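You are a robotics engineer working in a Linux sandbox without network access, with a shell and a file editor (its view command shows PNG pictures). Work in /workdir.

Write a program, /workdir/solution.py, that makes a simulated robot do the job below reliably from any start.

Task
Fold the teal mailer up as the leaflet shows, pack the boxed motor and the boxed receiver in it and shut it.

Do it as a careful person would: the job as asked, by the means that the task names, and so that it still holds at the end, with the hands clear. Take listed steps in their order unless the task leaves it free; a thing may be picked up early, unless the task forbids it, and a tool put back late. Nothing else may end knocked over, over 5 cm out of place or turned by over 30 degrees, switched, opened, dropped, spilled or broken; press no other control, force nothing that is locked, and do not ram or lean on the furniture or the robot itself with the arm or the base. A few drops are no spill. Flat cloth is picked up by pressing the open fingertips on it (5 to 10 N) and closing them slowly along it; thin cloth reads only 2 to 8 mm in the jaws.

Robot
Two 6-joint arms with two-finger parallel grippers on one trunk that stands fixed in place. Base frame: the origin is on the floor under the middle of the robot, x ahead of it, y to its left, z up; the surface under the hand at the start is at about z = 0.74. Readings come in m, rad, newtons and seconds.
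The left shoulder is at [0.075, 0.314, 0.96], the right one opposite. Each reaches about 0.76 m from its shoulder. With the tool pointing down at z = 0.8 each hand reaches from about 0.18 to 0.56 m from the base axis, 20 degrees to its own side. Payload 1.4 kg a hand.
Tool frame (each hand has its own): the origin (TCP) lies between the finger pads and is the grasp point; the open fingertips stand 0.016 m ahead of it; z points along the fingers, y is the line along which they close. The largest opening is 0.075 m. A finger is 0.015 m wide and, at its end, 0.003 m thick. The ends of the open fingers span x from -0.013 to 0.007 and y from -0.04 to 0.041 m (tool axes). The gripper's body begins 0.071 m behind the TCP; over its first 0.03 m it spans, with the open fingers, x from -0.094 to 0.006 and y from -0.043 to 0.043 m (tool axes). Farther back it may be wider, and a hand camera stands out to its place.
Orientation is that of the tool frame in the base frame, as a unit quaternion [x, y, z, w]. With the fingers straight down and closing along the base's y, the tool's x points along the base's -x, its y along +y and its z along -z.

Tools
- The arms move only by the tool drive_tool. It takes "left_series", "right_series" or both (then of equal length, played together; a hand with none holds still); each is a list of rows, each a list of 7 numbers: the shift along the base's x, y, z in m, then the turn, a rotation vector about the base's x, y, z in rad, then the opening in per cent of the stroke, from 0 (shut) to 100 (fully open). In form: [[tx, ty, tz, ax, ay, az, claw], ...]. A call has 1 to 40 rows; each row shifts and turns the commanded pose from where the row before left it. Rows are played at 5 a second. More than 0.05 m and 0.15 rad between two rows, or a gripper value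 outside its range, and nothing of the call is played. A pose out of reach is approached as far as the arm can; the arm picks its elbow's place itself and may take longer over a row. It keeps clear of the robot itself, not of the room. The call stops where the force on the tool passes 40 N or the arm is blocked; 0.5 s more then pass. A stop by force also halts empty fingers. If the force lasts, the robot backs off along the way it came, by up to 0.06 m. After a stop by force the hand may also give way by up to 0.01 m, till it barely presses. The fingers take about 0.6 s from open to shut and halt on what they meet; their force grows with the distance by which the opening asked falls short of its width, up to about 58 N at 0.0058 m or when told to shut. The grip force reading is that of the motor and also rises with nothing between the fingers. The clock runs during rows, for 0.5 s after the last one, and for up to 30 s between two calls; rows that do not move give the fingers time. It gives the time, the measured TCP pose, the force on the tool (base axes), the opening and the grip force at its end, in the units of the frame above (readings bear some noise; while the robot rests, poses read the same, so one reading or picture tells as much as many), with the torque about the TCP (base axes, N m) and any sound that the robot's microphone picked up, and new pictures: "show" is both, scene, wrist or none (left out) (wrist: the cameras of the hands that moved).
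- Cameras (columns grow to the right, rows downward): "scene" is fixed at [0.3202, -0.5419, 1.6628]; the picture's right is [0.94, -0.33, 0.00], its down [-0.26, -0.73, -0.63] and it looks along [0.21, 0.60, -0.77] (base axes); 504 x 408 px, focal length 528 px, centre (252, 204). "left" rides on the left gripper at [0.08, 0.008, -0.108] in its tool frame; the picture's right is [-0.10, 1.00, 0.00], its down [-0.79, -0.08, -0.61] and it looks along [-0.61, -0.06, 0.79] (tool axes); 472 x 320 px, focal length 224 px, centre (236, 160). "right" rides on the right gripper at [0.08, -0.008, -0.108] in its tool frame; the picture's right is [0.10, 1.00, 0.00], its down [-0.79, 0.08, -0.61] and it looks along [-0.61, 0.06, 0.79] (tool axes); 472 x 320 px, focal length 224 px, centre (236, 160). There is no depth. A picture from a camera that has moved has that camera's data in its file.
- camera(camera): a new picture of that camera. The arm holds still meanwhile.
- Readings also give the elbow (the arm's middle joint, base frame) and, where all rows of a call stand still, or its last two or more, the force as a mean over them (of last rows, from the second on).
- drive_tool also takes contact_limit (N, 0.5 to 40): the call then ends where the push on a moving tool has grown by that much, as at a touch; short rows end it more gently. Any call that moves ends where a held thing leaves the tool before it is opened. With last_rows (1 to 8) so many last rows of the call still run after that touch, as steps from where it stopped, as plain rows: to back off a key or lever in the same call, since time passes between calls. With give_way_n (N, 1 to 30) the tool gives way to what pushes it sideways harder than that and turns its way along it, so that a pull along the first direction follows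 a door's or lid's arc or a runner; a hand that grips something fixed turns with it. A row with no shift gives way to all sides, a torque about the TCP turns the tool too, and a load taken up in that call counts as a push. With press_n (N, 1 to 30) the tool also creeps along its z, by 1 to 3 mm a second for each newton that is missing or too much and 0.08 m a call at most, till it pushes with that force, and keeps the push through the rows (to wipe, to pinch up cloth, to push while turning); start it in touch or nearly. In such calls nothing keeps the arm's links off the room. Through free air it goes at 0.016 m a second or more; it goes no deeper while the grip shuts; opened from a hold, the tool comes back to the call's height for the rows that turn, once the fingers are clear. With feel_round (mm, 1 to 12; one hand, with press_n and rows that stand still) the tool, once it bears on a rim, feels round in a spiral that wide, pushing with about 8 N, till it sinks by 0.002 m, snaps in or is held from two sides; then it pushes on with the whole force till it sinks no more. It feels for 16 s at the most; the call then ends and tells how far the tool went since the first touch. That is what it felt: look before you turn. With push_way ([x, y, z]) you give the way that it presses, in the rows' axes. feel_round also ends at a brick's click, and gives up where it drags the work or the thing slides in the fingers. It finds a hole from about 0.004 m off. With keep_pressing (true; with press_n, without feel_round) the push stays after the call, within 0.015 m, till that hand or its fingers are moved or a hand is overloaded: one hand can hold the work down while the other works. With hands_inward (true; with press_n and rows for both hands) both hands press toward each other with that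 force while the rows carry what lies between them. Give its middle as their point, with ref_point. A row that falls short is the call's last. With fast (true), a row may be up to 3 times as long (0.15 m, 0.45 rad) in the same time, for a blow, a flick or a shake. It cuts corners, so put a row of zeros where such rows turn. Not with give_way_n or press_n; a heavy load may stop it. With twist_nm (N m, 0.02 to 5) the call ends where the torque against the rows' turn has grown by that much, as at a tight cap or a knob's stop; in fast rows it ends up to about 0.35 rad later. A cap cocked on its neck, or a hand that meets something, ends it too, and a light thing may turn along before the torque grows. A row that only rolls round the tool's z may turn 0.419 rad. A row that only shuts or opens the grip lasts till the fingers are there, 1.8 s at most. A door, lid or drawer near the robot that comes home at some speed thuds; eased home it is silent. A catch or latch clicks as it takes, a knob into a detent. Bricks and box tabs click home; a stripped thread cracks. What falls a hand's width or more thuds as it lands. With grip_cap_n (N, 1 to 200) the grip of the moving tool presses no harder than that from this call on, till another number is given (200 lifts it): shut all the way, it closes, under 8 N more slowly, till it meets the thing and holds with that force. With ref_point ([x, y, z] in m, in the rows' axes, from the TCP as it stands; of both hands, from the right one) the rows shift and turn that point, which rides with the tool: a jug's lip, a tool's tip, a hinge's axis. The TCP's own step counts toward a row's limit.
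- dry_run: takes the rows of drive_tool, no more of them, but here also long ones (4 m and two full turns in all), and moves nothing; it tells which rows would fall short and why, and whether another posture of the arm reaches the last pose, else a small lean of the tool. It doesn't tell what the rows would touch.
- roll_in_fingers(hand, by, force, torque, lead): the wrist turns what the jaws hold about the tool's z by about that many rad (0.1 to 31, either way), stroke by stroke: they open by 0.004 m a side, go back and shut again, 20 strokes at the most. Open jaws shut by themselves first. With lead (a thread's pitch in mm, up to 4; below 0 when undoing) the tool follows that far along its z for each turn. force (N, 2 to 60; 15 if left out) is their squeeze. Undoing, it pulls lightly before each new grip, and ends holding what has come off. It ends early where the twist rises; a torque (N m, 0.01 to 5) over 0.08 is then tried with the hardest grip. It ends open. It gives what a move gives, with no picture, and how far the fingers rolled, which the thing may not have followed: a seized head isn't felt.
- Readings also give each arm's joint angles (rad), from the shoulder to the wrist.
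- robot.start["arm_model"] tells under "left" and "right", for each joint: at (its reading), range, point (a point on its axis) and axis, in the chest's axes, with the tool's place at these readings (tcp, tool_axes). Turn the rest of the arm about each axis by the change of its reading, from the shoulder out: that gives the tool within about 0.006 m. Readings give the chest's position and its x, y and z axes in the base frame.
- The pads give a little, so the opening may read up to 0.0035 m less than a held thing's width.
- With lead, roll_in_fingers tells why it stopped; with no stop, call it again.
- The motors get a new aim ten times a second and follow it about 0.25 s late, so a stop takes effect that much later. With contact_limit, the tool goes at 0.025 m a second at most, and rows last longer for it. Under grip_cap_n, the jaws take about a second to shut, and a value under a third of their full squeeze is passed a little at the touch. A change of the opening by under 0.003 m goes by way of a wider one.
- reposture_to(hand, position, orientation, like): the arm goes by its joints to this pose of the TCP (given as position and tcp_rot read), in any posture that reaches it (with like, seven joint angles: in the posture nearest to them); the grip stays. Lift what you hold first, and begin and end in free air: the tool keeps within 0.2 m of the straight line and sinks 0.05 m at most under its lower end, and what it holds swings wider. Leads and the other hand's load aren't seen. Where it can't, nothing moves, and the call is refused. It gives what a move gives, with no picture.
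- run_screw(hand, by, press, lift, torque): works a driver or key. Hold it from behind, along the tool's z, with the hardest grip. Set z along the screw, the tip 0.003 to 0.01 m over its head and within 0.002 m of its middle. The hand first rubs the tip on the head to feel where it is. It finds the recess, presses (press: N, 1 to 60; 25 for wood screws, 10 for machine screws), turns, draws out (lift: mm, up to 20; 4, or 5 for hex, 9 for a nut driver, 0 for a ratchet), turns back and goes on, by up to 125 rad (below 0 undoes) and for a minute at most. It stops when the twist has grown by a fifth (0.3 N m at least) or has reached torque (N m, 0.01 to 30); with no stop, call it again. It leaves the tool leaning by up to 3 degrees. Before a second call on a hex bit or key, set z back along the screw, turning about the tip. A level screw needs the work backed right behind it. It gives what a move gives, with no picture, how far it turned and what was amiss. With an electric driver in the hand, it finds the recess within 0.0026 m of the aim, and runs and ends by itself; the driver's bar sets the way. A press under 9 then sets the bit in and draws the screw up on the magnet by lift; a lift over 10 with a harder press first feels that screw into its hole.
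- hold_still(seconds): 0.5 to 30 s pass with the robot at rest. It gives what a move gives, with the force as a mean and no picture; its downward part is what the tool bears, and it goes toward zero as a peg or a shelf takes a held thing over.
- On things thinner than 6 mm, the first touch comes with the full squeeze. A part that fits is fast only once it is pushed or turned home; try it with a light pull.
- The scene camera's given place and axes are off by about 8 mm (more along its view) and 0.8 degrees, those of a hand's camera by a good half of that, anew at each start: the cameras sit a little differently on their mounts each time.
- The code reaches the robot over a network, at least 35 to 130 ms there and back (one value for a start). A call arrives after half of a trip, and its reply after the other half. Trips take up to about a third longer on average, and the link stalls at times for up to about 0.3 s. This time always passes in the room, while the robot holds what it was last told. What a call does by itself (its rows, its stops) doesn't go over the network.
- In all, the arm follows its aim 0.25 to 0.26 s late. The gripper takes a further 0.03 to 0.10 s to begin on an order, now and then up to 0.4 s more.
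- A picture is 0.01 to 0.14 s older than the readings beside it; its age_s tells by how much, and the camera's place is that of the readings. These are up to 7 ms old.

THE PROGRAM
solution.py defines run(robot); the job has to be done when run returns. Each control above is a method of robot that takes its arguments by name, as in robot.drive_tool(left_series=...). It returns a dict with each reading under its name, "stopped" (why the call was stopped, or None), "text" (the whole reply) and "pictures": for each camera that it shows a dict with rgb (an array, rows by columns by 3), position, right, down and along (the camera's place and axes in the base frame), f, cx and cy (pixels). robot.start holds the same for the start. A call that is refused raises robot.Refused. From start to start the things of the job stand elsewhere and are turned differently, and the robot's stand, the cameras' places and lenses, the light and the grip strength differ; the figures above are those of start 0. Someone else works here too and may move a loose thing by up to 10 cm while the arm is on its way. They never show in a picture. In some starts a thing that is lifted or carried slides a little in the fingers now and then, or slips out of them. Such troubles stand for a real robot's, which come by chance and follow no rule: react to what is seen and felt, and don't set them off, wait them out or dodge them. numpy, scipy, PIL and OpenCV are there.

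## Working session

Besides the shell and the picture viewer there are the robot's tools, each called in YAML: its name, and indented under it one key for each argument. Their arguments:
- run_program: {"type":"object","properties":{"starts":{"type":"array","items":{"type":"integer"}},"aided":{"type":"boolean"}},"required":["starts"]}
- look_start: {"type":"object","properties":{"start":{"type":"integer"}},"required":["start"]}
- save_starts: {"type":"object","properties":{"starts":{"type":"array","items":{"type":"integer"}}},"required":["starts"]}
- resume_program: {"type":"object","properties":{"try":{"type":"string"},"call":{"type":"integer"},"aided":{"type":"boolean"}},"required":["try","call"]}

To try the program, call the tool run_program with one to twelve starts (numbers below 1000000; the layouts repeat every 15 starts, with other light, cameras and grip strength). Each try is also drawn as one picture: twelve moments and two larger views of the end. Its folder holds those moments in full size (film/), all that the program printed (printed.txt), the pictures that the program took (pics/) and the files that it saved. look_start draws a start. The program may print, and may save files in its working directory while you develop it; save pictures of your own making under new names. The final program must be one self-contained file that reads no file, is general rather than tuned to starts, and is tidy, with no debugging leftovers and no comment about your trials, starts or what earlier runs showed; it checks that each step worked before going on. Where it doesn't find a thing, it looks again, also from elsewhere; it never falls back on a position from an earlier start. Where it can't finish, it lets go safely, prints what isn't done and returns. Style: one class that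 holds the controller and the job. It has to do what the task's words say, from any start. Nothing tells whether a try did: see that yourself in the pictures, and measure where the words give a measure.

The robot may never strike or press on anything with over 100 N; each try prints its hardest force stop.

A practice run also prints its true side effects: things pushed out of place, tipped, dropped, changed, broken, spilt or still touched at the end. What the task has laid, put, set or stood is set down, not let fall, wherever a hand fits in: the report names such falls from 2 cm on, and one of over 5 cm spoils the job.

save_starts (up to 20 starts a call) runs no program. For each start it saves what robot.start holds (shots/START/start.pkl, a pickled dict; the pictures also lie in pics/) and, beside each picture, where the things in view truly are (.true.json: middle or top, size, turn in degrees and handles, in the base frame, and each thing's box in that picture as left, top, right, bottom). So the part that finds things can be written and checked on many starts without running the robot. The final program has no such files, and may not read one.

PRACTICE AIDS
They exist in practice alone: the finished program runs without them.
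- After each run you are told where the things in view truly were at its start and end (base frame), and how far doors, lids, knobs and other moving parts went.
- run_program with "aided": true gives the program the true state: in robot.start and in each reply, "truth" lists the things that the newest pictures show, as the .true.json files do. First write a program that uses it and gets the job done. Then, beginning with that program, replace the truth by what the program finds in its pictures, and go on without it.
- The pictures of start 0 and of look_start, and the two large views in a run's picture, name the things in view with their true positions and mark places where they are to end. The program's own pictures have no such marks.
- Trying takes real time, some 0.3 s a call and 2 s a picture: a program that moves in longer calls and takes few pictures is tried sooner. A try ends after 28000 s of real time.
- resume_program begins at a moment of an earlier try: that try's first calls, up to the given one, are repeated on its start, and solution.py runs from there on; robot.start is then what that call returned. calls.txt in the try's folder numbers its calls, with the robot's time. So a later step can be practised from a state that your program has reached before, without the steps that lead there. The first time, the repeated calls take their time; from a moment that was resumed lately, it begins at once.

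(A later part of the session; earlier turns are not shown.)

```bash
cd /workdir; ls runs | tail -3; python3 dev/stat.py 123; grep -E "TROUBLE|stopped|TRY|wing |stroked" runs/123_start153/log.txt | cut -c1-210 | tail -42; grep -E "MARK s6" -A22 runs/123_start153/log.txt | cut -c1-260; tail -14 runs/123_start152/log.txt | cut -c1-170
```

```text
123_start153
123_start154
123_start210
123/139 ..CC wrap b ? t 73 12 91 56 | f 81 b 79 | steer 11 max 5 go 81 79 102 | end 91 89 92 85 86
123/148 .C.C wrap b ? t 73 12 92 57 | f 81 b 81 | steer 12 max 9 go 81 81 98 | end 91 89 90 88 89
123/149 .C.C wrap b ? t 74 11 90 56 | f 81 b 79 | steer 11 max 5 go 81 79 103 | end 91 89 93 85 87
123/151 .C.C wrap b ? t 73 12 90 59 | f 80 b 80 | steer 11 max 5 go 80 79 103 | end 91 89 93 87 87
123/152 CC wrap b ? t 71 12 90 59 | f 79 b 79 | steer 11 max 7 go 80 79 97 | end 91 89 86 84 85
123/153 C.....................C wrap b ? t 75 12 86 63 | f 76 b ? | steer 41 max 19 go 76 75 28 76 76 38 76 76 74 | end ? ? 63 79 80
123/154 .CC wrap b ? t 75 11 90 58 | f 81 b 80 | steer 11 max 4 go 81 79 103 | end 91 89 93 87 88
123/210 CC wrap b ? t 73 12 90 58 | f 79 b 79 | steer 11 max 6 go 80 79 99 | end 91 89 89 86 87
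321 TROUBLE lock the left wall an arm was stopped on its way 
334 TRY lock the left wall 0 margin -98.0
350 stroked 4 4 10 [80.5 -4.7  4.7] 10.30 False [0.42, 0.002, 0.741] -89.0 front=77.8 back=78.0 Rfe=89.2 Rbe=89.2 Ro=89.5 Rt=80.3 Ri=100.1 Lfe=89.9 Lbe=89.9 Lo=90.4 Lt=76.7 Li=103.6
354 stroked 4 6 14 [78.8  0.3 23.4] 9.10 False [0.42, 0.001, 0.741] -90.0 front=77.8 back=77.9 Rfe=89.2 Rbe=89.2 Ro=89.5 Rt=80.3 Ri=100.0 Lfe=90.1 Lbe=90.1 Lo=90.4 Lt=75.1 Li=105.2
358 stroked 13 200 5 [81.6 -7.8  5.9] 13.20 False [0.42, 0.001, 0.741] -90.0 front=77.8 back=77.9 Rfe=89.2 Rbe=89.2 Ro=89.5 Rt=80.3 Ri=100.1 Lfe=89.3 Lbe=89.3 Lo=89.6 Lt=75.5 Li=104.7
362 stroked 12 200 5 [80.8 -8.3  6.1] 12.20 False [0.42, 0.001, 0.741] -89.0 front=77.8 back=77.8 Rfe=89.2 Rbe=89.2 Ro=89.5 Rt=80.3 Ri=100.1 Lfe=89.3 Lbe=89.3 Lo=89.6 Lt=75.7 Li=104.5
366 stroked 11 200 5 [80.1 -4.4  6.6] 11.30 False [0.42, 0.001, 0.741] -89.0 front=77.8 back=77.8 Rfe=89.2 Rbe=89.2 Ro=89.5 Rt=80.3 Ri=100.1 Lfe=89.3 Lbe=89.3 Lo=89.6 Lt=78.2 Li=102.1
370 stroked 10 200 5 [80.  -7.9  5.7] 10.50 False [0.421, 0.001, 0.741] -90.0 front=77.8 back=77.7 Rfe=89.2 Rbe=89.2 Ro=89.5 Rt=80.2 Ri=100.2 Lfe=89.5 Lbe=89.5 Lo=90.0 Lt=74.7 Li=105.5
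374 stroked 4 9 19 [80.9 -6.3 16.7] 8.90 False [0.421, 0.001, 0.741] -90.0 front=77.8 back=77.6 Rfe=89.2 Rbe=89.2 Ro=89.5 Rt=80.1 Ri=100.3 Lfe=90.1 Lbe=90.1 Lo=90.4 Lt=74.0 Li=106.2
378 stroked 4 4 10 [78.7 -0.7  9.3] 9.80 False [0.421, 0.001, 0.741] -90.0 front=77.8 back=77.6 Rfe=89.2 Rbe=89.2 Ro=89.5 Rt=80.0 Ri=100.4 Lfe=89.9 Lbe=89.9 Lo=90.4 Lt=75.6 Li=104.7
382 stroked 4 6 14 [78.8 -5.7  3.6] 9.60 False [0.421, 0.001, 0.741] -90.0 front=77.8 back=77.5 Rfe=89.2 Rbe=89.2 Ro=89.5 Rt=79.7 Ri=100.6 Lfe=89.9 Lbe=89.9 Lo=90.4 Lt=76.6 Li=103.7
386 stroked 13 200 5 [80.5 -7.4  5.7] 12.60 False [0.421, 0.001, 0.741] -90.0 front=77.8 back=77.5 Rfe=89.2 Rbe=89.2 Ro=89.5 Rt=79.7 Ri=100.6 Lfe=89.3 Lbe=89.3 Lo=89.6 Lt=75.6 Li=104.6
390 stroked 12 200 5 [80.3 -6.   6.1] 11.60 False [0.421, 0.001, 0.741] -90.0 front=77.8 back=77.4 Rfe=89.2 Rbe=89.2 Ro=89.5 Rt=79.7 Ri=100.6 Lfe=89.2 Lbe=89.2 Lo=89.6 Lt=77.9 Li=102.4
394 stroked 11 200 5 [79.4 -4.4  5.9] 11.10 False [0.42, 0.001, 0.741] -90.0 front=77.8 back=77.4 Rfe=89.2 Rbe=89.2 Ro=89.5 Rt=79.7 Ri=100.7 Lfe=89.3 Lbe=89.3 Lo=89.7 Lt=76.5 Li=103.8
398 stroked 10 200 5 [78.9  0.6 10.7] 10.10 False [0.42, 0.001, 0.741] -90.0 front=77.8 back=77.3 Rfe=89.2 Rbe=89.2 Ro=89.5 Rt=79.7 Ri=100.7 Lfe=89.9 Lbe=89.9 Lo=90.4 Lt=75.3 Li=105.0
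402 stroked 4 9 19 [79.7 -7.4  1.1] 9.80 False [0.421, 0.0, 0.741] -90.0 front=77.8 back=77.2 Rfe=89.2 Rbe=89.2 Ro=89.5 Rt=79.4 Ri=101.0 Lfe=90.0 Lbe=90.0 Lo=90.4 Lt=76.7 Li=103.6
419 stroked 4 4 10 [81.6 -2.8  7. ] 10.30 False [0.421, 0.0, 0.741] -90.0 front=77.7 back=70.8 Rfe=89.2 Rbe=89.2 Ro=89.5 Rt=79.4 Ri=101.0 Lfe=90.0 Lbe=90.0 Lo=90.4 Lt=76.9 Li=103.4
423 stroked 4 6 14 [82.3 -7.4  3.8] 10.00 False [0.421, -0.001, 0.741] -90.0 front=77.7 back=68.3 Rfe=89.2 Rbe=89.2 Ro=89.5 Rt=79.3 Ri=101.1 Lfe=89.9 Lbe=89.9 Lo=90.4 Lt=79.0 Li=101.4
427 stroked 13 200 5 [84.7 -8.4  6.1] 12.40 False [0.421, -0.001, 0.741] -90.0 front=77.7 back=66.9 Rfe=89.2 Rbe=89.2 Ro=89.5 Rt=79.4 Ri=101.0 Lfe=89.3 Lbe=89.2 Lo=89.6 Lt=75.3 Li=105.0
431 stroked 12 200 5 [84.2 -7.9  6.1] 11.60 False [0.421, -0.001, 0.741] -90.0 front=77.7 back=66.6 Rfe=89.2 Rbe=89.2 Ro=89.5 Rt=79.4 Ri=101.0 Lfe=89.3 Lbe=89.2 Lo=89.6 Lt=75.4 Li=104.9
435 stroked 11 200 5 [83.2 -5.7  6.2] 10.70 False [0.421, -0.001, 0.741] -90.0 front=77.7 back=66.3 Rfe=89.2 Rbe=89.2 Ro=89.5 Rt=79.5 Ri=100.9 Lfe=89.8 Lbe=89.9 Lo=90.4 Lt=75.1 Li=105.1
439 stroked 10 200 5 [82.2 -1.1 10.1] 10.40 False [0.421, -0.002, 0.741] -90.0 front=77.7 back=66.0 Rfe=89.2 Rbe=89.2 Ro=89.5 Rt=79.6 Ri=100.8 Lfe=90.0 Lbe=90.0 Lo=90.4 Lt=75.4 Li=104.8
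443 stroked 4 9 19 [82.4 -4.8  2.6] 9.70 True [0.421, -0.002, 0.741] -90.0 front=77.7 back=65.7 Rfe=89.2 Rbe=89.2 Ro=89.5 Rt=79.5 Ri=100.9 Lfe=89.9 Lbe=89.9 Lo=90.4 Lt=80.8 Li=99.6
461 TRY lock the left wall 1 margin 32.2
482 TRY put the motor in the mailer 0 margin 41.1
503 TRY put the receiver in the mailer 0 margin 41.3
512 wing 3 [0.433, 0.004, 0.742] -89.0 front=77.8 back=57.8 lid=-22.2 tuck=-1.1 Rbe=89.1 Rw=139.4 Rt=78.7 Ri=100.4 Lfe=89.2 Lbe=89.0 Lo=89.4 Lt=81.3 Li=97.9
521 wing 1.50 [0.433, 0.004, 0.741] -89.0 front=77.6 back=51.5 lid=-22.7 tuck=-1.1 Rbe=89.0 Rw=141.7 Rt=78.7 Ri=100.4 Lfe=89.2 Lbe=89.0 Lo=89.4 Lt=81.3 Li=97.9
536 TRY fold the right wing in 0 margin -1.3
545 wing 3 [0.435, 0.006, 0.742] -88.0 front=77.3 back=50.1 lid=-27.8 tuck=-1.1 Rbe=89.0 Rw=161.9 Rt=78.7 Lfe=89.2 Lbe=89.0 Lo=89.4 Lt=81.2 Li=98.0
556 TRY fold the right wing in 1 margin 9.7
565 wing 3 [0.438, 0.002, 0.742] -91.0 front=76.3 back=52.4 lid=-19.7 tuck=-1.0 Rfe=89.2 Rbe=89.0 Ro=89.4 Rt=78.7 Lbe=89.0 Lw=61.2 Lt=81.2 Li=98.0
576 TRY fold the left wing in 0 margin 1.5
581   l [ 48.4 162.5 137.6] e [ 0.4 11.1  8.8] F [ 0.6 -2.4  0.4] w17 stopped in row 11 (left hand): the held thing left the tool; the commanded pose is now the measured one
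596 TRY fold the tuck flap 0 margin 6.0
616 TRY stand the lid upright 0 margin -9.1
636 TRY stand the lid upright 1 margin 3.9
673 TROUBLE lid a hand is held up
680 TRY tuck the lid in 0 margin -63.1
720 TROUBLE lid a hand is held up
727 TRY tuck the lid in 1 margin -47.7
768 TRY tuck the lid in 2 margin -20.3
503 MARK s6 t=942
505 front held 2.40
507 LOOK [1] 0.87/136 [420.9   2.8] -90.4 d [1.  0.5] front=78(78) back=66(66) lid=-21 tuck=-3 Rfe=91(89) Rbe=91(89) Ro=89(89) Rt=90~3(79) Ri=90~3(100) Lfe=90(89) Lbe=90(89) Lo=92(89) Lt=90(81) Li=90(98)
512 wing 3 [0.433, 0.004, 0.742] -89.0 front=77.8 back=57.8 lid=-22.2 tuck=-1.1 Rbe=89.1 Rw=139.4 Rt=78.7 Ri=100.4 Lfe=89.2 Lbe=89.0 Lo=89.4 Lt=81.3 Li=97.9
516 LOOK [1] 0.88/124 [424.7   3.1] -89.3 d [3.8 0.3] front=78(78) back=65(58) lid=-27 tuck=-3 Rfe=91(89) Rbe=91(89) Rw=83(83) Ro=89(89) Rt=90~3(79) Ri=90~3(100) Lfe=90(89) Lbe=90(89) Lo=92(89) Lt=90(81) Li=90(98)
521 wing 1.50 [0.433, 0.004, 0.741] -89.0 front=77.6 back=51.5 lid=-22.7 tuck=-1.1 Rbe=89.0 Rw=141.7 Rt=78.7 Ri=100.4 Lfe=89.2 Lbe=89.0 Lo=89.4 Lt=81.3 Li=97.9
525 LOOK [1] 0.89/113 [426.6   0.1] -89.2 d [ 2. -3.] front=78(78) back=64(51) lid=-35 tuck=-3 Rfe=91~3(89) Rbe=91(89) Rw=85(85) Ro=89(89) Rt=90~3(79) Ri=90~3(100) Lfe=90(89) Lbe=90(89) Lo=92(89) Lt=90(81) Li=90(98)
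532 LOOK [1, -1] 0.46/399 [430.    6.6] -89.3 d [3.4 6.5] front=85(78) back=64 lid=-35 tuck=-3 Rfe=91~3(89) Rbe=91(89) Rw=85(85) Ro=89(89) Rt=90~3(79) Ri=90~3(100) Lfe=90(89) Lbe=90(89) Lo=92(89) Lt=90(81) Li=90(98)
536 LOOK [1, -1, 0] 0.86/545 [422.3   3.4] -89.1 d [-4.3  3.4] front=76(78) back=54 lid=-26 Rfe=91(89) Rbe=91(89) Rw=85(85) Ro=89(89) Rt=90(79) Ri=90(100) Lfe=90(89) Lbe=90(89) Lo=91(89) Lt=90(81) Li=90(98)
536 TRY fold the right wing in 0 margin -1.3
538 front held 2.50
540 LOOK [1] 0.94/146 [423.2   6.4] -88.1 d [0.9 2.9] front=75(78) back=54(51) lid=-25 Rfe=91(89) Rbe=91(89) Rw=85 Ro=89(89) Rt=90(79) Ri=90(100) Lfe=90(89) Lbe=90(89) Lo=91(89) Lt=90(81) Li=90(98)
545 wing 3 [0.435, 0.006, 0.742] -88.0 front=77.3 back=50.1 lid=-27.8 tuck=-1.1 Rbe=89.0 Rw=161.9 Rt=78.7 Lfe=89.2 Lbe=89.0 Lo=89.4 Lt=81.2 Li=98.0
549 LOOK [1] 0.88/113 [424.3   3.8] -87.8 d [ 1.  -2.5] front=75(76) back=54(50) lid=-26 Rfe=91(89) Rbe=91(89) Rw=96(94) Ro=89 Rt=90(79) Ri=90(100) Lfe=90(89) Lbe=90(89) Lo=91(89) Lt=90(81) Li=90(98)
556 LOOK [1, -1] 0.64/266 [423.4   7.2] -87.8 d [-0.9  3.4] front=75 back=53 lid=-26 Rfe=91(89) Rbe=91(89) Rw=96(94) Ro=89(89) Rt=90(79) Ri=90(100) Lfe=90(89) Lbe=90(89) Lo=91(89) Lt=90(81) Li=90(98)
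556 TRY fold the right wing in 1 margin 9.7
558 front held 2.50
560 LOOK [-1] 0.50/114 [423.1   3.6] -87.5 d [-0.3 -3.6] front=75~3(76) back=53(50) lid=-26 Rfe=91(89) Rbe=91(89) Rw=96 Ro=89(89) Rt=90(79) Ri=90(100) Lfe=90(89) Lbe=90(89) Lo=91(89) Lt=90(81) Li=90(98)
565 wing 3 [0.438, 0.002, 0.742] -91.0 front=76.3 back=52.4 lid=-19.7 tuck=-1.0 Rfe=89.2 Rbe=89.0 Ro=89.4 Rt=78.7 Lbe=89.0 Lw=61.2 Lt=81.2 Li=98.0
569 LOOK [-1] 0.46/98 [489.4 -48.3] -100.3 d [ 66.  -55.6] front=75~3(77) back=66(61) lid=-25~3 Rfe=91(89) Rbe=91(89) Rw=96(94) Ro=89(89) Rt=90(79) Ri=90 Lfe=90(89) Lbe=90(89) Lw=52~6(41) Lo=91 Lt=90(81) Li=90(98)
576 LOOK [1, -1] 0.57/288 [426.3   0.8] -90.8 d [ 2.9 -6.5] front=76(77) back=66 lid=-23(-18) Rfe=91(89) Rbe=91(89) Rw=96(94) Ro=89(89) Rt=90(79) Ri=90(100) Lfe=90(89) Lbe=90(89) Lw=88~3(41) Lo=91(89) Lt=90(81) Li=90(98)
576 TRY fold the left wing in 0 margin 1.5
576 MARK wings t=1104
488   steer 1 [-2.1 -5.6  0.3] [0. 0. 0.] [0.407, 0.005, 0.741] -80.0 front=80.0 back=79.5 lid=82.4 tuck=82.7 Rfe=89.2 Rw=91.7 Ro=89.4 Rt=84.9 Ri=94.4 Lbe=89.2 Lw=92.9 Lt
490   steer 1 [-5.7  1.4  9.9] [-1.5 -3.9  0. ] [0.399, 0.0, 0.741] -81.0 front=80.0 back=79.5 lid=97.6 tuck=78.1 Rfe=89.2 Rw=91.7 Ro=89.4 Rt=84.9 Ri=94.4 Lbe=89.2 Lw=92.
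492   steer 1 [-6.6  1.6 10.5] [-5.4 -2.9  0. ] [0.398, -0.001, 0.741] -81.0 front=80.0 back=79.5 lid=103.6 tuck=74.0 Rfe=89.2 Rw=91.7 Ro=89.4 Rt=84.9 Ri=94.4 Lbe=89.2 Lw
494 lid down [  6.6 -32.7  55.8] [0.398, -0.001, 0.741] -81.0 front=80.0 back=79.5 lid=103.7 tuck=74.0 Rfe=89.2 Rw=91.7 Ro=89.4 Rt=84.8 Ri=94.4 Lbe=89.2 Lw=92.9 Li=93.6
497 let go [0.399, 0.0, 0.741] -81.0 front=80.0 back=79.2 lid=97.5 tuck=78.0 Rfe=89.2 Rw=91.7 Ro=89.4 Rt=84.8 Ri=94.4 Lbe=89.2 Lw=92.9 Lt=85.6
502 LOOK [1, -1] 0.61/266 [406.   -2.9] -82.0 d [-6.6 -3.8] front=80 back=78 lid=103~5 tuck=80~8 Rfe=90~3(89) Rbe=90~3(89) Rw=93(92) Ro=90(89) Rt=90~3(85) Ri=90~3(94) Lfe
502 TRY tuck the lid in 0 margin 22.2
502 MARK s8 t=968
506 squeezed [0.399, -0.002, 0.741] -76.0 front=91.3 back=89.1 lid=86.8 tuck=92.7 Rfe=89.4 Rw=91.7 Ro=89.5 Rt=84.8 Ri=94.4 Lfe=89.4 Lbe=89.3 Lw=92.9 Lo=89.5 Lt=85.6 Li=93
512 LOOK [1, -1] 0.88/261 [405.5  -6.9] -76.0 d [-0.4 -4. ] front=91(91) back=88(89) lid=88(87) tuck=85~8(93) Rfe=89~3 Rbe=90~3 Rw=93(92) Ro=90(90) Rt=90~3(85) Ri=90~3(94
512 TRY square the walls 0 margin 3.3
512 MARK s9 t=1001
515 END [0.399, -0.002, 0.741] -76.0 front=91.3 back=89.1 lid=86.8 tuck=92.7 Rw=91.7 Ro=89.5 Rt=84.8 Ri=94.4 Lw=92.9 Lo=89.5 Lt=85.6
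518 END+30 [0.399, -0.002, 0.741] -76.0 front=91.3 back=89.1 lid=86.8 tuck=92.7 Rw=91.7 Ro=89.5 Rt=84.8 Lw=92.9 Lo=89.5 Lt=85.6
```

```bash
cd /workdir/src; cat 8_run.py; cat 7_sides.py
```

```text
    # ---- The job ----

    @staticmethod
    def require(condition, trouble):
        if not condition:
            raise Failed(trouble)

    def inspect(self):
        """Look at the mailer with both hands, from other places if that does not show it; right it if it has tipped."""
        places = LID_INSPECTIONS if self.angle('tuck') > 20 else INSPECTIONS
        for number, (place, angles) in enumerate(places + places[:1]):
            origin = self.square_frame(self.state)
            self.travel({side: [self.at(side, place, attitude(*angles), origin=origin)] for side in HANDS})
            cameras = (RIGHT, LEFT, SCENE) if number else (RIGHT, LEFT)
            with suppress(Failed):
                if self.look(*cameras, shift=8 * (1 + number)):
                    return
            if self.fallen:
                self.stand_by(RIGHT)
                self.pin(LEFT, self.angle('back'))
                self.let_go(LEFT, 110)
            self.loosen()
        raise Failed('the mailer is not as it should be')

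    def loosen(self):
        """Allow for creases that do not stand where they were left."""
        fast = [(name, side) for name in WALL_PANELS for side in self.locked]
        for panel in PANELS[1:]:
            self.expect(panel, self.angle(panel), 8 if abs(self.angle(panel)) > 5 and panel not in fast else 2)

    def retreat(self):
        """Let go gently with both hands and draw them back."""
        clear = TABLE + (140 if self.angle('tuck') > 20 else 80)
        for side, arm in self.arms.items():
            opening = min(STROKE, arm.width + 14) if arm.opening < arm.width - 1.2 else arm.opening
            for shift in (0 * Z, 0 * Z, 20 * Z - 35 * arm.goal[:3, 2], max(0, clear - arm.goal[2, 3]) * Z):
                with suppress(Failed):
                    self.move({side: [self.here(side, shift, opening)] * 2}, 12, grip_cap_n=200)
        for side in HANDS:
            self.resume_aim(side)

    def recover(self):
        """After a mishap: get clear and see how the mailer is."""
        self.retreat()
        if max(map(self.angle, ('front', 'back'))) < 5:
            with suppress(Failed):
                self.find_blank()
        if self.angle('back') > 30 and not self.locked:
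            self.expect('back', 44, 8)
        self.loosen()
        self.inspect()

    def achieve(self, aim, step, margin, slack=0, tries=4):
        """Repeat a step until its margin is above 0; at the last try, above minus `slack`."""
        for self.tries in range(tries):
            if margin() > 0:
                break
            try:
                step()
            except Failed as trouble:
                print(f'While trying to {aim}: {trouble}.')
                self.log('TROUBLE', aim, trouble, getattr(MailerJob, 'unreach', '') if 'reach' in str(trouble) else '')  #D
                self.recover()
            self.log('TRY', aim, self.tries, 'margin %.1f' % margin())  #D
        self.require(margin() > -slack, f'could not {aim}')

    def beyond(self, degrees, *panels):
        """The margin by which some creases all stand beyond an angle."""
        return lambda: min(map(self.angle, panels)) - degrees

    def lay_out(self):
        """Find the blank and the boxes, clear the mat and lay the blank square before the robot."""
        self.find_blank()
        self.calibrate(FIRST_VIEWS)
        views = self.survey(1)
        self.find_blank(views)
        self.map_mat(views + self.survey(2))
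        for name in BOXES:
            self.find_box(name, views)
        self.clear_mat()
        self.mark('cleared')  #D
        self.find_blank()
        self.achieve('lay the blank square', self.slide_blank, self.squareness, 10, 12)
        self.calibrate(CLOSE_VIEWS)

    def begin_back_wall(self):
        """The next small step towards getting the back wall off the table."""
        if self.squareness() < -15:
            self.slide_blank()
        elif self.angle(('back ear', RIGHT)) < 8:
            self.lift_back_ear()
        else:
            self.start_back_wall()

    def raise_walls(self):
        self.achieve('lift the back wall', self.begin_back_wall, self.beyond(9, 'back'), tries=10)
        self.achieve('raise the back wall', self.raise_back_wall, self.beyond(44, 'back'), 5)
        self.mark('back')  #D
        self.achieve('raise the front wall', self.raise_front_wall, self.beyond(35, 'front'))
        self.achieve('stand the front wall upright', self.crease_front_wall, self.beyond(80, 'front'), 5, 3)

    def fold_all_ears(self):
        for side, name in HANDS.items():
            self.achieve(f'fold the {name} ears in', partial(self.fold_ears, side),
                         self.beyond(75, ('front ear', side), ('back ear', side)), 15, 3)

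    def lift_strips(self):
        for side, name in HANDS.items():
            self.achieve(f'raise the {name} wall', partial(self.lift_strip, side), self.beyond(25, ('outer', side)))

    def close_wall(self, side):
        """Fold a side strip over the ears and into its slot, while the other hand holds the mailer."""
        self.slide_mailer(self.target)
        self.stand_by(side)
        if side == RIGHT:
            self.hold_back_wall(LEFT)
            if self.angle('lid') > -10:
                self.lean_lid(side)
        else:
            self.clamp(RIGHT)
        self.clicked &= sum(self.strip(side)) > 235
        for _ in range(2):
            if self.clicked:
                break
            self.stand_by(side)
            self.look(side, shift=6)
            self.wrap_strip(side)
            self.seat_tab(side)
        if self.clicked:
            self.look(side)
            self.press_wall(side)
            self.locked.add(side)
        self.stand_by(side)
        if side == RIGHT:
            self.release(LEFT, 44.5, -10)
            self.expect('back', 79 if self.clicked else 48, 5)
        else:
            self.carry_mailer(RIGHT, self.target)
            self.release(RIGHT)
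        self.inspect()

    def close_walls(self):
        self.target = PACKING_PLACE
        for side, name in HANDS.items():
            self.clicked = False
            self.achieve(f'lock the {name} wall', partial(self.close_wall, side),
                         lambda: sum(self.strip(side)) - 240 - 100 * (side not in self.locked), tries=3)
            for panel in WALL_PANELS:
                self.note(side, panel, 90, 1)
            self.mark(name)  #D

    def pack(self):
        for name in BOXES:
            self.achieve(f'put the {name} in the mailer', partial(self.pack_box, name),
                         partial(self.depth_in_mailer, name), tries=9)
            self.achieve(f'set the {name} clear of the walls', partial(self.reseat_box, name),
                         partial(self.slot_margin, name), 20, 2)

    def crease_wing(self, side):
        """Fold a wing of the lid, while the other hand holds the front wall."""
        self.slide_mailer(self.target)
        self.hold_front_wall(-side, self.angle('front'))
        self.look(side)
        self.fold_wing(side)
        self.stand_by(side)
        self.release(-side)
        self.inspect()

    def fold_flaps(self):
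        for side, name in HANDS.items():
            self.achieve(f'fold the {name} wing in', partial(self.crease_wing, side),
                         self.beyond(86, ('wing', side)), 6, 3)
        self.mark('wings')  #D
        self.achieve('fold the tuck flap', self.crease_tuck, self.beyond(55, 'tuck'), 15, 3)
        self.achieve('stand the lid upright', self.tilt_lid, lambda: self.closing() + 17, 8, 2)

    def tuck_in(self):
        self.slide_mailer(self.target)
        self.close_lid(RIGHT)

    def shut(self):
        self.achieve('tuck the lid in', self.tuck_in, lambda: self.closing() - 69, tries=3)
        self.achieve('press the lid down', self.press_lid, lambda: self.closing() - 82, 12, 1)

    def finish(self):
        self.expect('back', min(self.angle('back'), 80), 3)
        self.achieve('square the walls', self.square_up, self.beyond(85, 'front', 'back'), 10, 3)
        self.achieve('press the lid home', self.press_lid, lambda: self.closing() - 85, 3, 3)

    def run(self):
        steps = [('lay out the blank', self.lay_out), ('raise the front and back walls', self.raise_walls),
                 ('fold the ears', self.fold_all_ears), ('raise the side walls', self.lift_strips),
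                 ('lock the side walls', self.close_walls), ('pack the boxes', self.pack),
                 ('fold the wings and the tuck flap', self.fold_flaps), ('shut the lid', self.shut),
                 ('square the mailer', self.finish)]
        for number, (_, step) in enumerate(steps):
            try:
                step()
            except (Failed, self.robot.Refused, ValueError) as reason:
                print(f'Stopped: {reason}. Not done:', '; '.join(name for name, _ in steps[number:]))
                self.log('FAILED', step.__name__, reason, getattr(MailerJob, 'unreach', '') if 'reach' in str(reason) else '')  #D
                self.log(__import__('traceback').format_exc()) if not isinstance(reason, Failed) else 0  #D
                self.retreat()
                self.log('END', self.peek(RIGHT, LEFT, 0))  #D
                return
            self.mark(f's{number + 1}')  #D
        print('The mailer is folded, packed and shut.')
        self.log('END', self.peek(RIGHT, LEFT, 0))  #D
        self.wait(30)  #D
        self.log('END+30', self.peek(RIGHT, LEFT))  #D
    # ---- Side walls ----

    def strip(self, side):
        """The angles of a side strip's three creases."""
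        return [self.angle((name, side)) for name in ('outer', 'top', 'inner')]

    def note_strip(self, side, *degrees):
        for name, value in zip(('outer', 'top', 'inner'), degrees):
            self.note(side, name, value, 8 if name == 'outer' else 4)

    def lift_strip(self, side):
        """Get the fingertips under a side strip while the mailer is tipped, and crease its outer wall."""
        def poker(degrees, force=0, gap=0):
            self.note_strip(side, degrees, force * 3, force * 2)
            return self.against(side, 'inner', (185, -8), attitude(50, 90, 0, -20), force * Z, gap)

        self.slide_mailer(self.target)
        under = self.at(side, (187, -10, 9), attitude(50, 90, 0, -20))
        self.move({side: [self.shifted(side, under, (70, 0, 90)), self.shifted(side, under, (60, 0, 30))]})
        self.move({-side: [self.at(-side, (40, 50, 140), attitude(14, 45, 70))]})
        release = self.tip_up(-side, 28, self.angle('back') - 5)
        self.move({side: [self.shifted(side, under, (30, 0, 3)), under]}, 12)
        self.move({-side: release + [self.at(-side, (35, 65, 125), attitude(14, 60, 50))]}, 15)
        self.pin(-side, self.angle('back'))
        self.move({side: [poker(degrees, 1.4) for degrees in range(20, 91, 10)]}, 8)
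        self.log('raised', self.peek(-side))  #D
        self.move({side: [poker(70, .7), poker(48), poker(40, gap=10)]}, 14)
        self.move({side: [self.shifted(side, poker(40, gap=10), (45, 0, 15))]})
        self.note_strip(side, 41, 1, 1)
        self.look(side, -side, shift=8)
        self.let_go(-side, 110)
        self.inspect()

    def wrap_strip(self, side):
        """Lead the strip over the ears and down into the mailer with one finger."""
        def finger(angles, normal=0, push=(0, 0, 0), gap=0, opening=58):
            self.note_strip(side, *angles)
            opening = min(opening, .7 * sum(angles))
            panel = self.lie(side, 'inner')
            tilt = np.interp(sum(angles), (90, 135, 160, 195, 220, 240), (48, 50, 40, 31, 18, 4))
            axes = attitude(tilt, 90, 0, np.interp(sum(angles), (100, 200), (-20, -32)))
            place = carry(panel, (188, -8, -gap - self.ahead(axes, panel[:3, 2], 1)))
            return self.at(side, place + turn(Y, tilt) @ X * opening / 2, axes, opening, panel[:3, 2] * normal + push)

        rest = np.minimum(self.strip(side), (89, 75, 35))
        start = finger(rest, gap=5)
        self.move({side: [self.shifted(side, start, (35, 0, np.interp(sum(rest), (50, 170), (-5, 55))))]})
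        self.move({side: [start]}, 10)
        for group in [[((60, 3, 2), 1), ((75, 4, 3), 1.3), ((89, 6, 5), 1.6), ((90, 16, 12), 2.6),
                       ((90, 35, 11), 2.2), ((90, 55, 9), 1.8, -.5 * X), ((90, 75, 10), 1.5, -X)],
                      [((89, 92, 18), 1.8, -X), ((88, 92, 40), 2), ((88, 90, 60), 2)]]:
            self.move({side: [finger(np.maximum(angles, rest), *step) for angles, *step in group]}, 5)
            self.log(group[-1][0], self.peek(-side))  #D
        self.move({side: [finger((88, 90, 60), 2, opening=opening) for opening in (50, 42, 36)]}, 5)

    def seat_tab(self, side):
        """Squeeze the folded wall lightly and stroke down it, until its tab clicks into the slot."""
        def jaws(opening, height=24, down=0, outside=87.4):
            place = (outside - max(opening, 12.5) / 2, 2, height)
            return self.at(side, place, attitude(-4, 90, 0, -32), opening, -down * Z)

        self.move({side: [jaws(opening) for opening in (28, 28, 22, 22, 18, 18)]}, 5)
        for opening, squeeze, down in TAB_STROKES * 2:
            self.move({side: [jaws(18, 29)] * 2 + [jaws(opening, 29)] * 3}, 4, grip_cap_n=squeeze)
            self.move({side: [jaws(opening, 21, .6 * down), jaws(opening, 13, down)]}, 2)
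            self.log('stroked', opening, squeeze, down, self.tip(side), self.arms[side].width, self.clicked, self.peek(-side))  #D
            height = max(self.tip(side)[2], 13)
            self.move({side: [jaws(opening, height, 2)] + [jaws(18, height, 2)] * 3}, 4)
            if self.clicked or height > 42:
                break
        self.move({side: [jaws(30, outside=97)] * 3}, 5, grip_cap_n=200)
        self.log('open', self.peek(-side))  #D
        self.move({side: [jaws(30, 90, outside=97)]}, 12)
        self.note_strip(side, *(89, 82, 97) if self.clicked else (54, 48, 64))

    def press_wall(self, side):
        """Press a side wall's top level, so that its tab goes home and its creases take a set."""
        def presser(height, force=0):
            return self.at(side, (77, 0, height + 3), attitude(0, 90, 0, -32), push=-force * Z)

        self.move({side: [presser(85), presser(85), presser(68)]}, 15)
        self.move({side: [presser(61), presser(61, 12)]}, 3)
        self.log('pressed', self.peek(-side))  #D
        self.wait(8)
        self.move({side: [presser(61), presser(90)]}, 8)
        self.note_strip(side, 89, 87, 92)

    def lean_lid(self, side):
        """Bend the lid back, out of the hands' way."""
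        def finger(degrees, force=0, gap=0):
            self.expect('lid', degrees, 6)
            panel = self.lie(side, 'tuck')
            return self.at(side, carry(panel, (42, 213, CARD + 3 + gap)), attitude(48, 45, 40),
                           push=-force * panel[:3, 2])

        rest = self.angle('lid')
        self.move({side: [finger(rest, gap=45), finger(rest, gap=8)]})
        self.move({side: [finger(degrees, 1.3) for degrees in np.linspace(rest - 8, -42, 5)]}, 10)
        self.wait(6)
        self.move({side: [finger(-25, .5), finger(-10), finger(-10, gap=45)]}, 15)
        self.expect('lid', -20, 8)

    def hold_back_wall(self, side):
        """Take the back wall by an ear and press it down, just short of upright, where it clears the side strip."""
        def grip(degrees, opening=0, back=0, down=0):
            self.expect('back', degrees, 3)
            return self.pinch(side, 'back ear', 83, (105, 74), axes, opening, back, push=-down * Z, origin=origin)

        rest, origin, aim = self.angle('back'), self.mailer(), 88
        self.expect('back', 90, 3)
        axes = self.lie(side, 'back ear', 90)[:3, :3].T @ attitude(-1.5, 90, 0, -50)
        self.move({side: [grip(rest, 30, 90), grip(rest, 30, 45)]})
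        self.move({side: [grip(rest, 30), grip(rest, 12), grip(rest, 0), grip(rest, 0)]}, 10)
        self.log('back held', self.arms[side].width)  #D
        self.require_card(side, 'back ear')
        self.move({side: [grip(degrees, down=5) for degrees in np.linspace(rest, aim, 5)]}, 6)
        self.note(side, 'back ear', 85, 4)
        for _ in range(3):
            self.move({side: [grip(aim, down=9), grip(aim, down=14)]}, 6)
            if not self.look(-side, shift=6) or 85.5 < self.angle('back') < 89.3:
                break
            self.require(self.angle('back') > 74, 'the back wall did not come upright')
            aim += np.clip(87.5 - self.angle('back'), -4, 4)

    def clamp(self, side, y=-6):
        """Hold the mailer by the top of a finished side wall."""
        def jaws(height, opening, down=0):
            return self.at(side, (79.7, y - (height - 46) * .25, height), attitude(1.5, 90, 0, -52), opening, -down * Z)

        self.move({side: [jaws(100, 34), jaws(70, 34), jaws(46, 34)]}, 20)
        self.move({side: [jaws(46, 16), jaws(46, 4), jaws(46, 4), jaws(46, 4, 8)]})

    def release(self, side, crease=0, degrees=0):
        """Let go of a wall, after easing it back about its crease so that it does not snap."""
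        arm, origin = self.arms[side], self.mailer()
        held = np.linalg.inv(origin) @ self.true_pose(arm, arm.joints)
        pose = origin @ hinge(X, Y * crease, np.radians(degrees)) @ held
        self.move({side: [SimpleNamespace(pose=pose, opening=arm.opening, push=-down * Z) for down in (3, 1)]}, 3)
        self.move({side: [self.here(side, opening=opening) for opening in (8, 8, 12, 12, 18, 18)]})
        self.move({side: [self.here(side, 40 * Z - 35 * pose[:3, 2])]}, 15)

    def carry_mailer(self, side, target):
        """Slide the held mailer until it lies square at the target."""
        arm, start, end = self.arms[side], self.mailer(), self.square_frame(target)
        held = np.linalg.inv(start) @ self.true_pose(arm, arm.joints)
        self.move({side: [SimpleNamespace(pose=origin @ held, opening=arm.opening, push=-Z)
                          for origin in (start, end)]}, 6)
        self.state[:3] = *target, -np.pi / 2

    def slide_mailer(self, target):
        """Take the mailer by its front wall and slide it to a place, unless it lies about there."""
        swing = wrap(self.state[2] + np.pi / 2, 2 * np.pi)
        if np.linalg.norm(np.r_[self.state[:2] - target, 150 * swing]) > 26 and self.closing() < 15:
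            side = LEFT if 250 * swing + self.state[1] + target[1] > 0 else RIGHT
            self.log('slide mailer', side, target)  #D
            self.stand_by(-side)
            self.hold_front_wall(side, self.angle('front'))
            self.carry_mailer(side, target)
            self.release(side)
            self.inspect()
```

```bash
cd /workdir; ls; d=$(ls -d tries/*123*153* runs/*123*153* 2>/dev/null | head -1); echo $d; ls -d */123* 2>/dev/null; grep -n "TAB_STROKES" src/0_head.py
```

```text
dev
pics
runs
shots
solution.py
src
start0
runs/123_start153
runs/123_start139
runs/123_start148
runs/123_start149
runs/123_start151
runs/123_start152
runs/123_start153
runs/123_start154
runs/123_start210
87:TAB_STROKES = [(4, 4, 10), (4, 6, 14), (13, 200, 5), (12, 200, 5), (11, 200, 5), (10, 200, 5), (4, 9, 19)]
```

```bash
cd /workdir; head -20 dev/stat.py; sed -n '/def press_lid/,/def square_up/p' src/8_lid.py; sed -n '/def closing/,/^$/p' src/*.py
```

```text
#!/usr/bin/env python3
"stat.py glob: per start margins"
import sys,glob,re,numpy as np
for d in sorted(sum((glob.glob(f'/workdir/runs/{g}*/log.txt') for g in sys.argv[1:]),[])):
    t=open(d).read();L=t.splitlines()
    st=''.join('C' if ' True ' in l else '.' for l in L if ' stroked ' in l)
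    g=lambda l,k:(re.findall(k+r'=([-\d.]+)',l) or ['?'])[0].split('.')[0]
    w=[l for l in L if '(90, 75, 10)' in l][:2];w2=[l for l in L if '(88, 90, 60)' in l][:1]
    lag=[np.linalg.norm(np.array(re.findall(r'\[(.*?)\]',l)[0].split(),float)) for l in L if 'steer 1' in l]
    e=([l for l in L if ' END+30 ' in l]+[l for l in L if ' END ' in l]+[''])
    e=' '.join(e)
    bk=[g(l,'back') for l in L if ' tuck most' in l or ' wing ' in l or 'lid most' in l];fr=[g(l,'front') for l in L if ' tuck most' in l]
    go=[l for l in L if ' let go' in l]
    print(d[14:-8].replace('_start','/'),st,'wrap b',g(w[0],'back') if w else '','t',g(w[0],'Rt') if w else '',g(w[0],'Ri') if w else '',*[g(l,k) for l in w2 for k in('Rt','Ri')],'| f',*fr[-1:],'b',*bk[-1:],'| steer',len(lag),'max %.0f'%max(lag[:-3]+[0]),'go',*[g(l,k) for l in go for k in('front','back','lid')],'| end',*[g(e,k) for k in('front','back','lid','Rt','Lt')])
    def press_lid(self):
        """Press the lid down near its front edge and hold it there, so that its crease takes a set."""
        def presser(closing, force=0, gap=0):
            self.set_lid(closing, 175 - closing)
            return self.against(RIGHT, 'lid', (0, 166), attitude(0, 0, 90, -25), force * (Z + .18 * Y), gap)

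        start = min(self.closing(), 78)
        near = presser(start, gap=12)
        self.move({RIGHT: [self.shifted(RIGHT, near, (20, 0, 50)), near]})
        self.move({RIGHT: [presser(start, 1), presser(92, 6)]}, 3)
        self.log('lid pressed', self.tip(RIGHT), self.peek(LEFT))  #D
        self.wait(15)
        self.move({RIGHT: [presser(90), presser(90, gap=25)]}, 4)
        self.move({RIGHT: [self.here(RIGHT, 70 * Z)]})
        self.inspect()

    def square_up(self):
    def closing(self):
        """How many degrees forward of upright the lid stands."""
        return self.angle('lid') + self.angle('back') - 90
```

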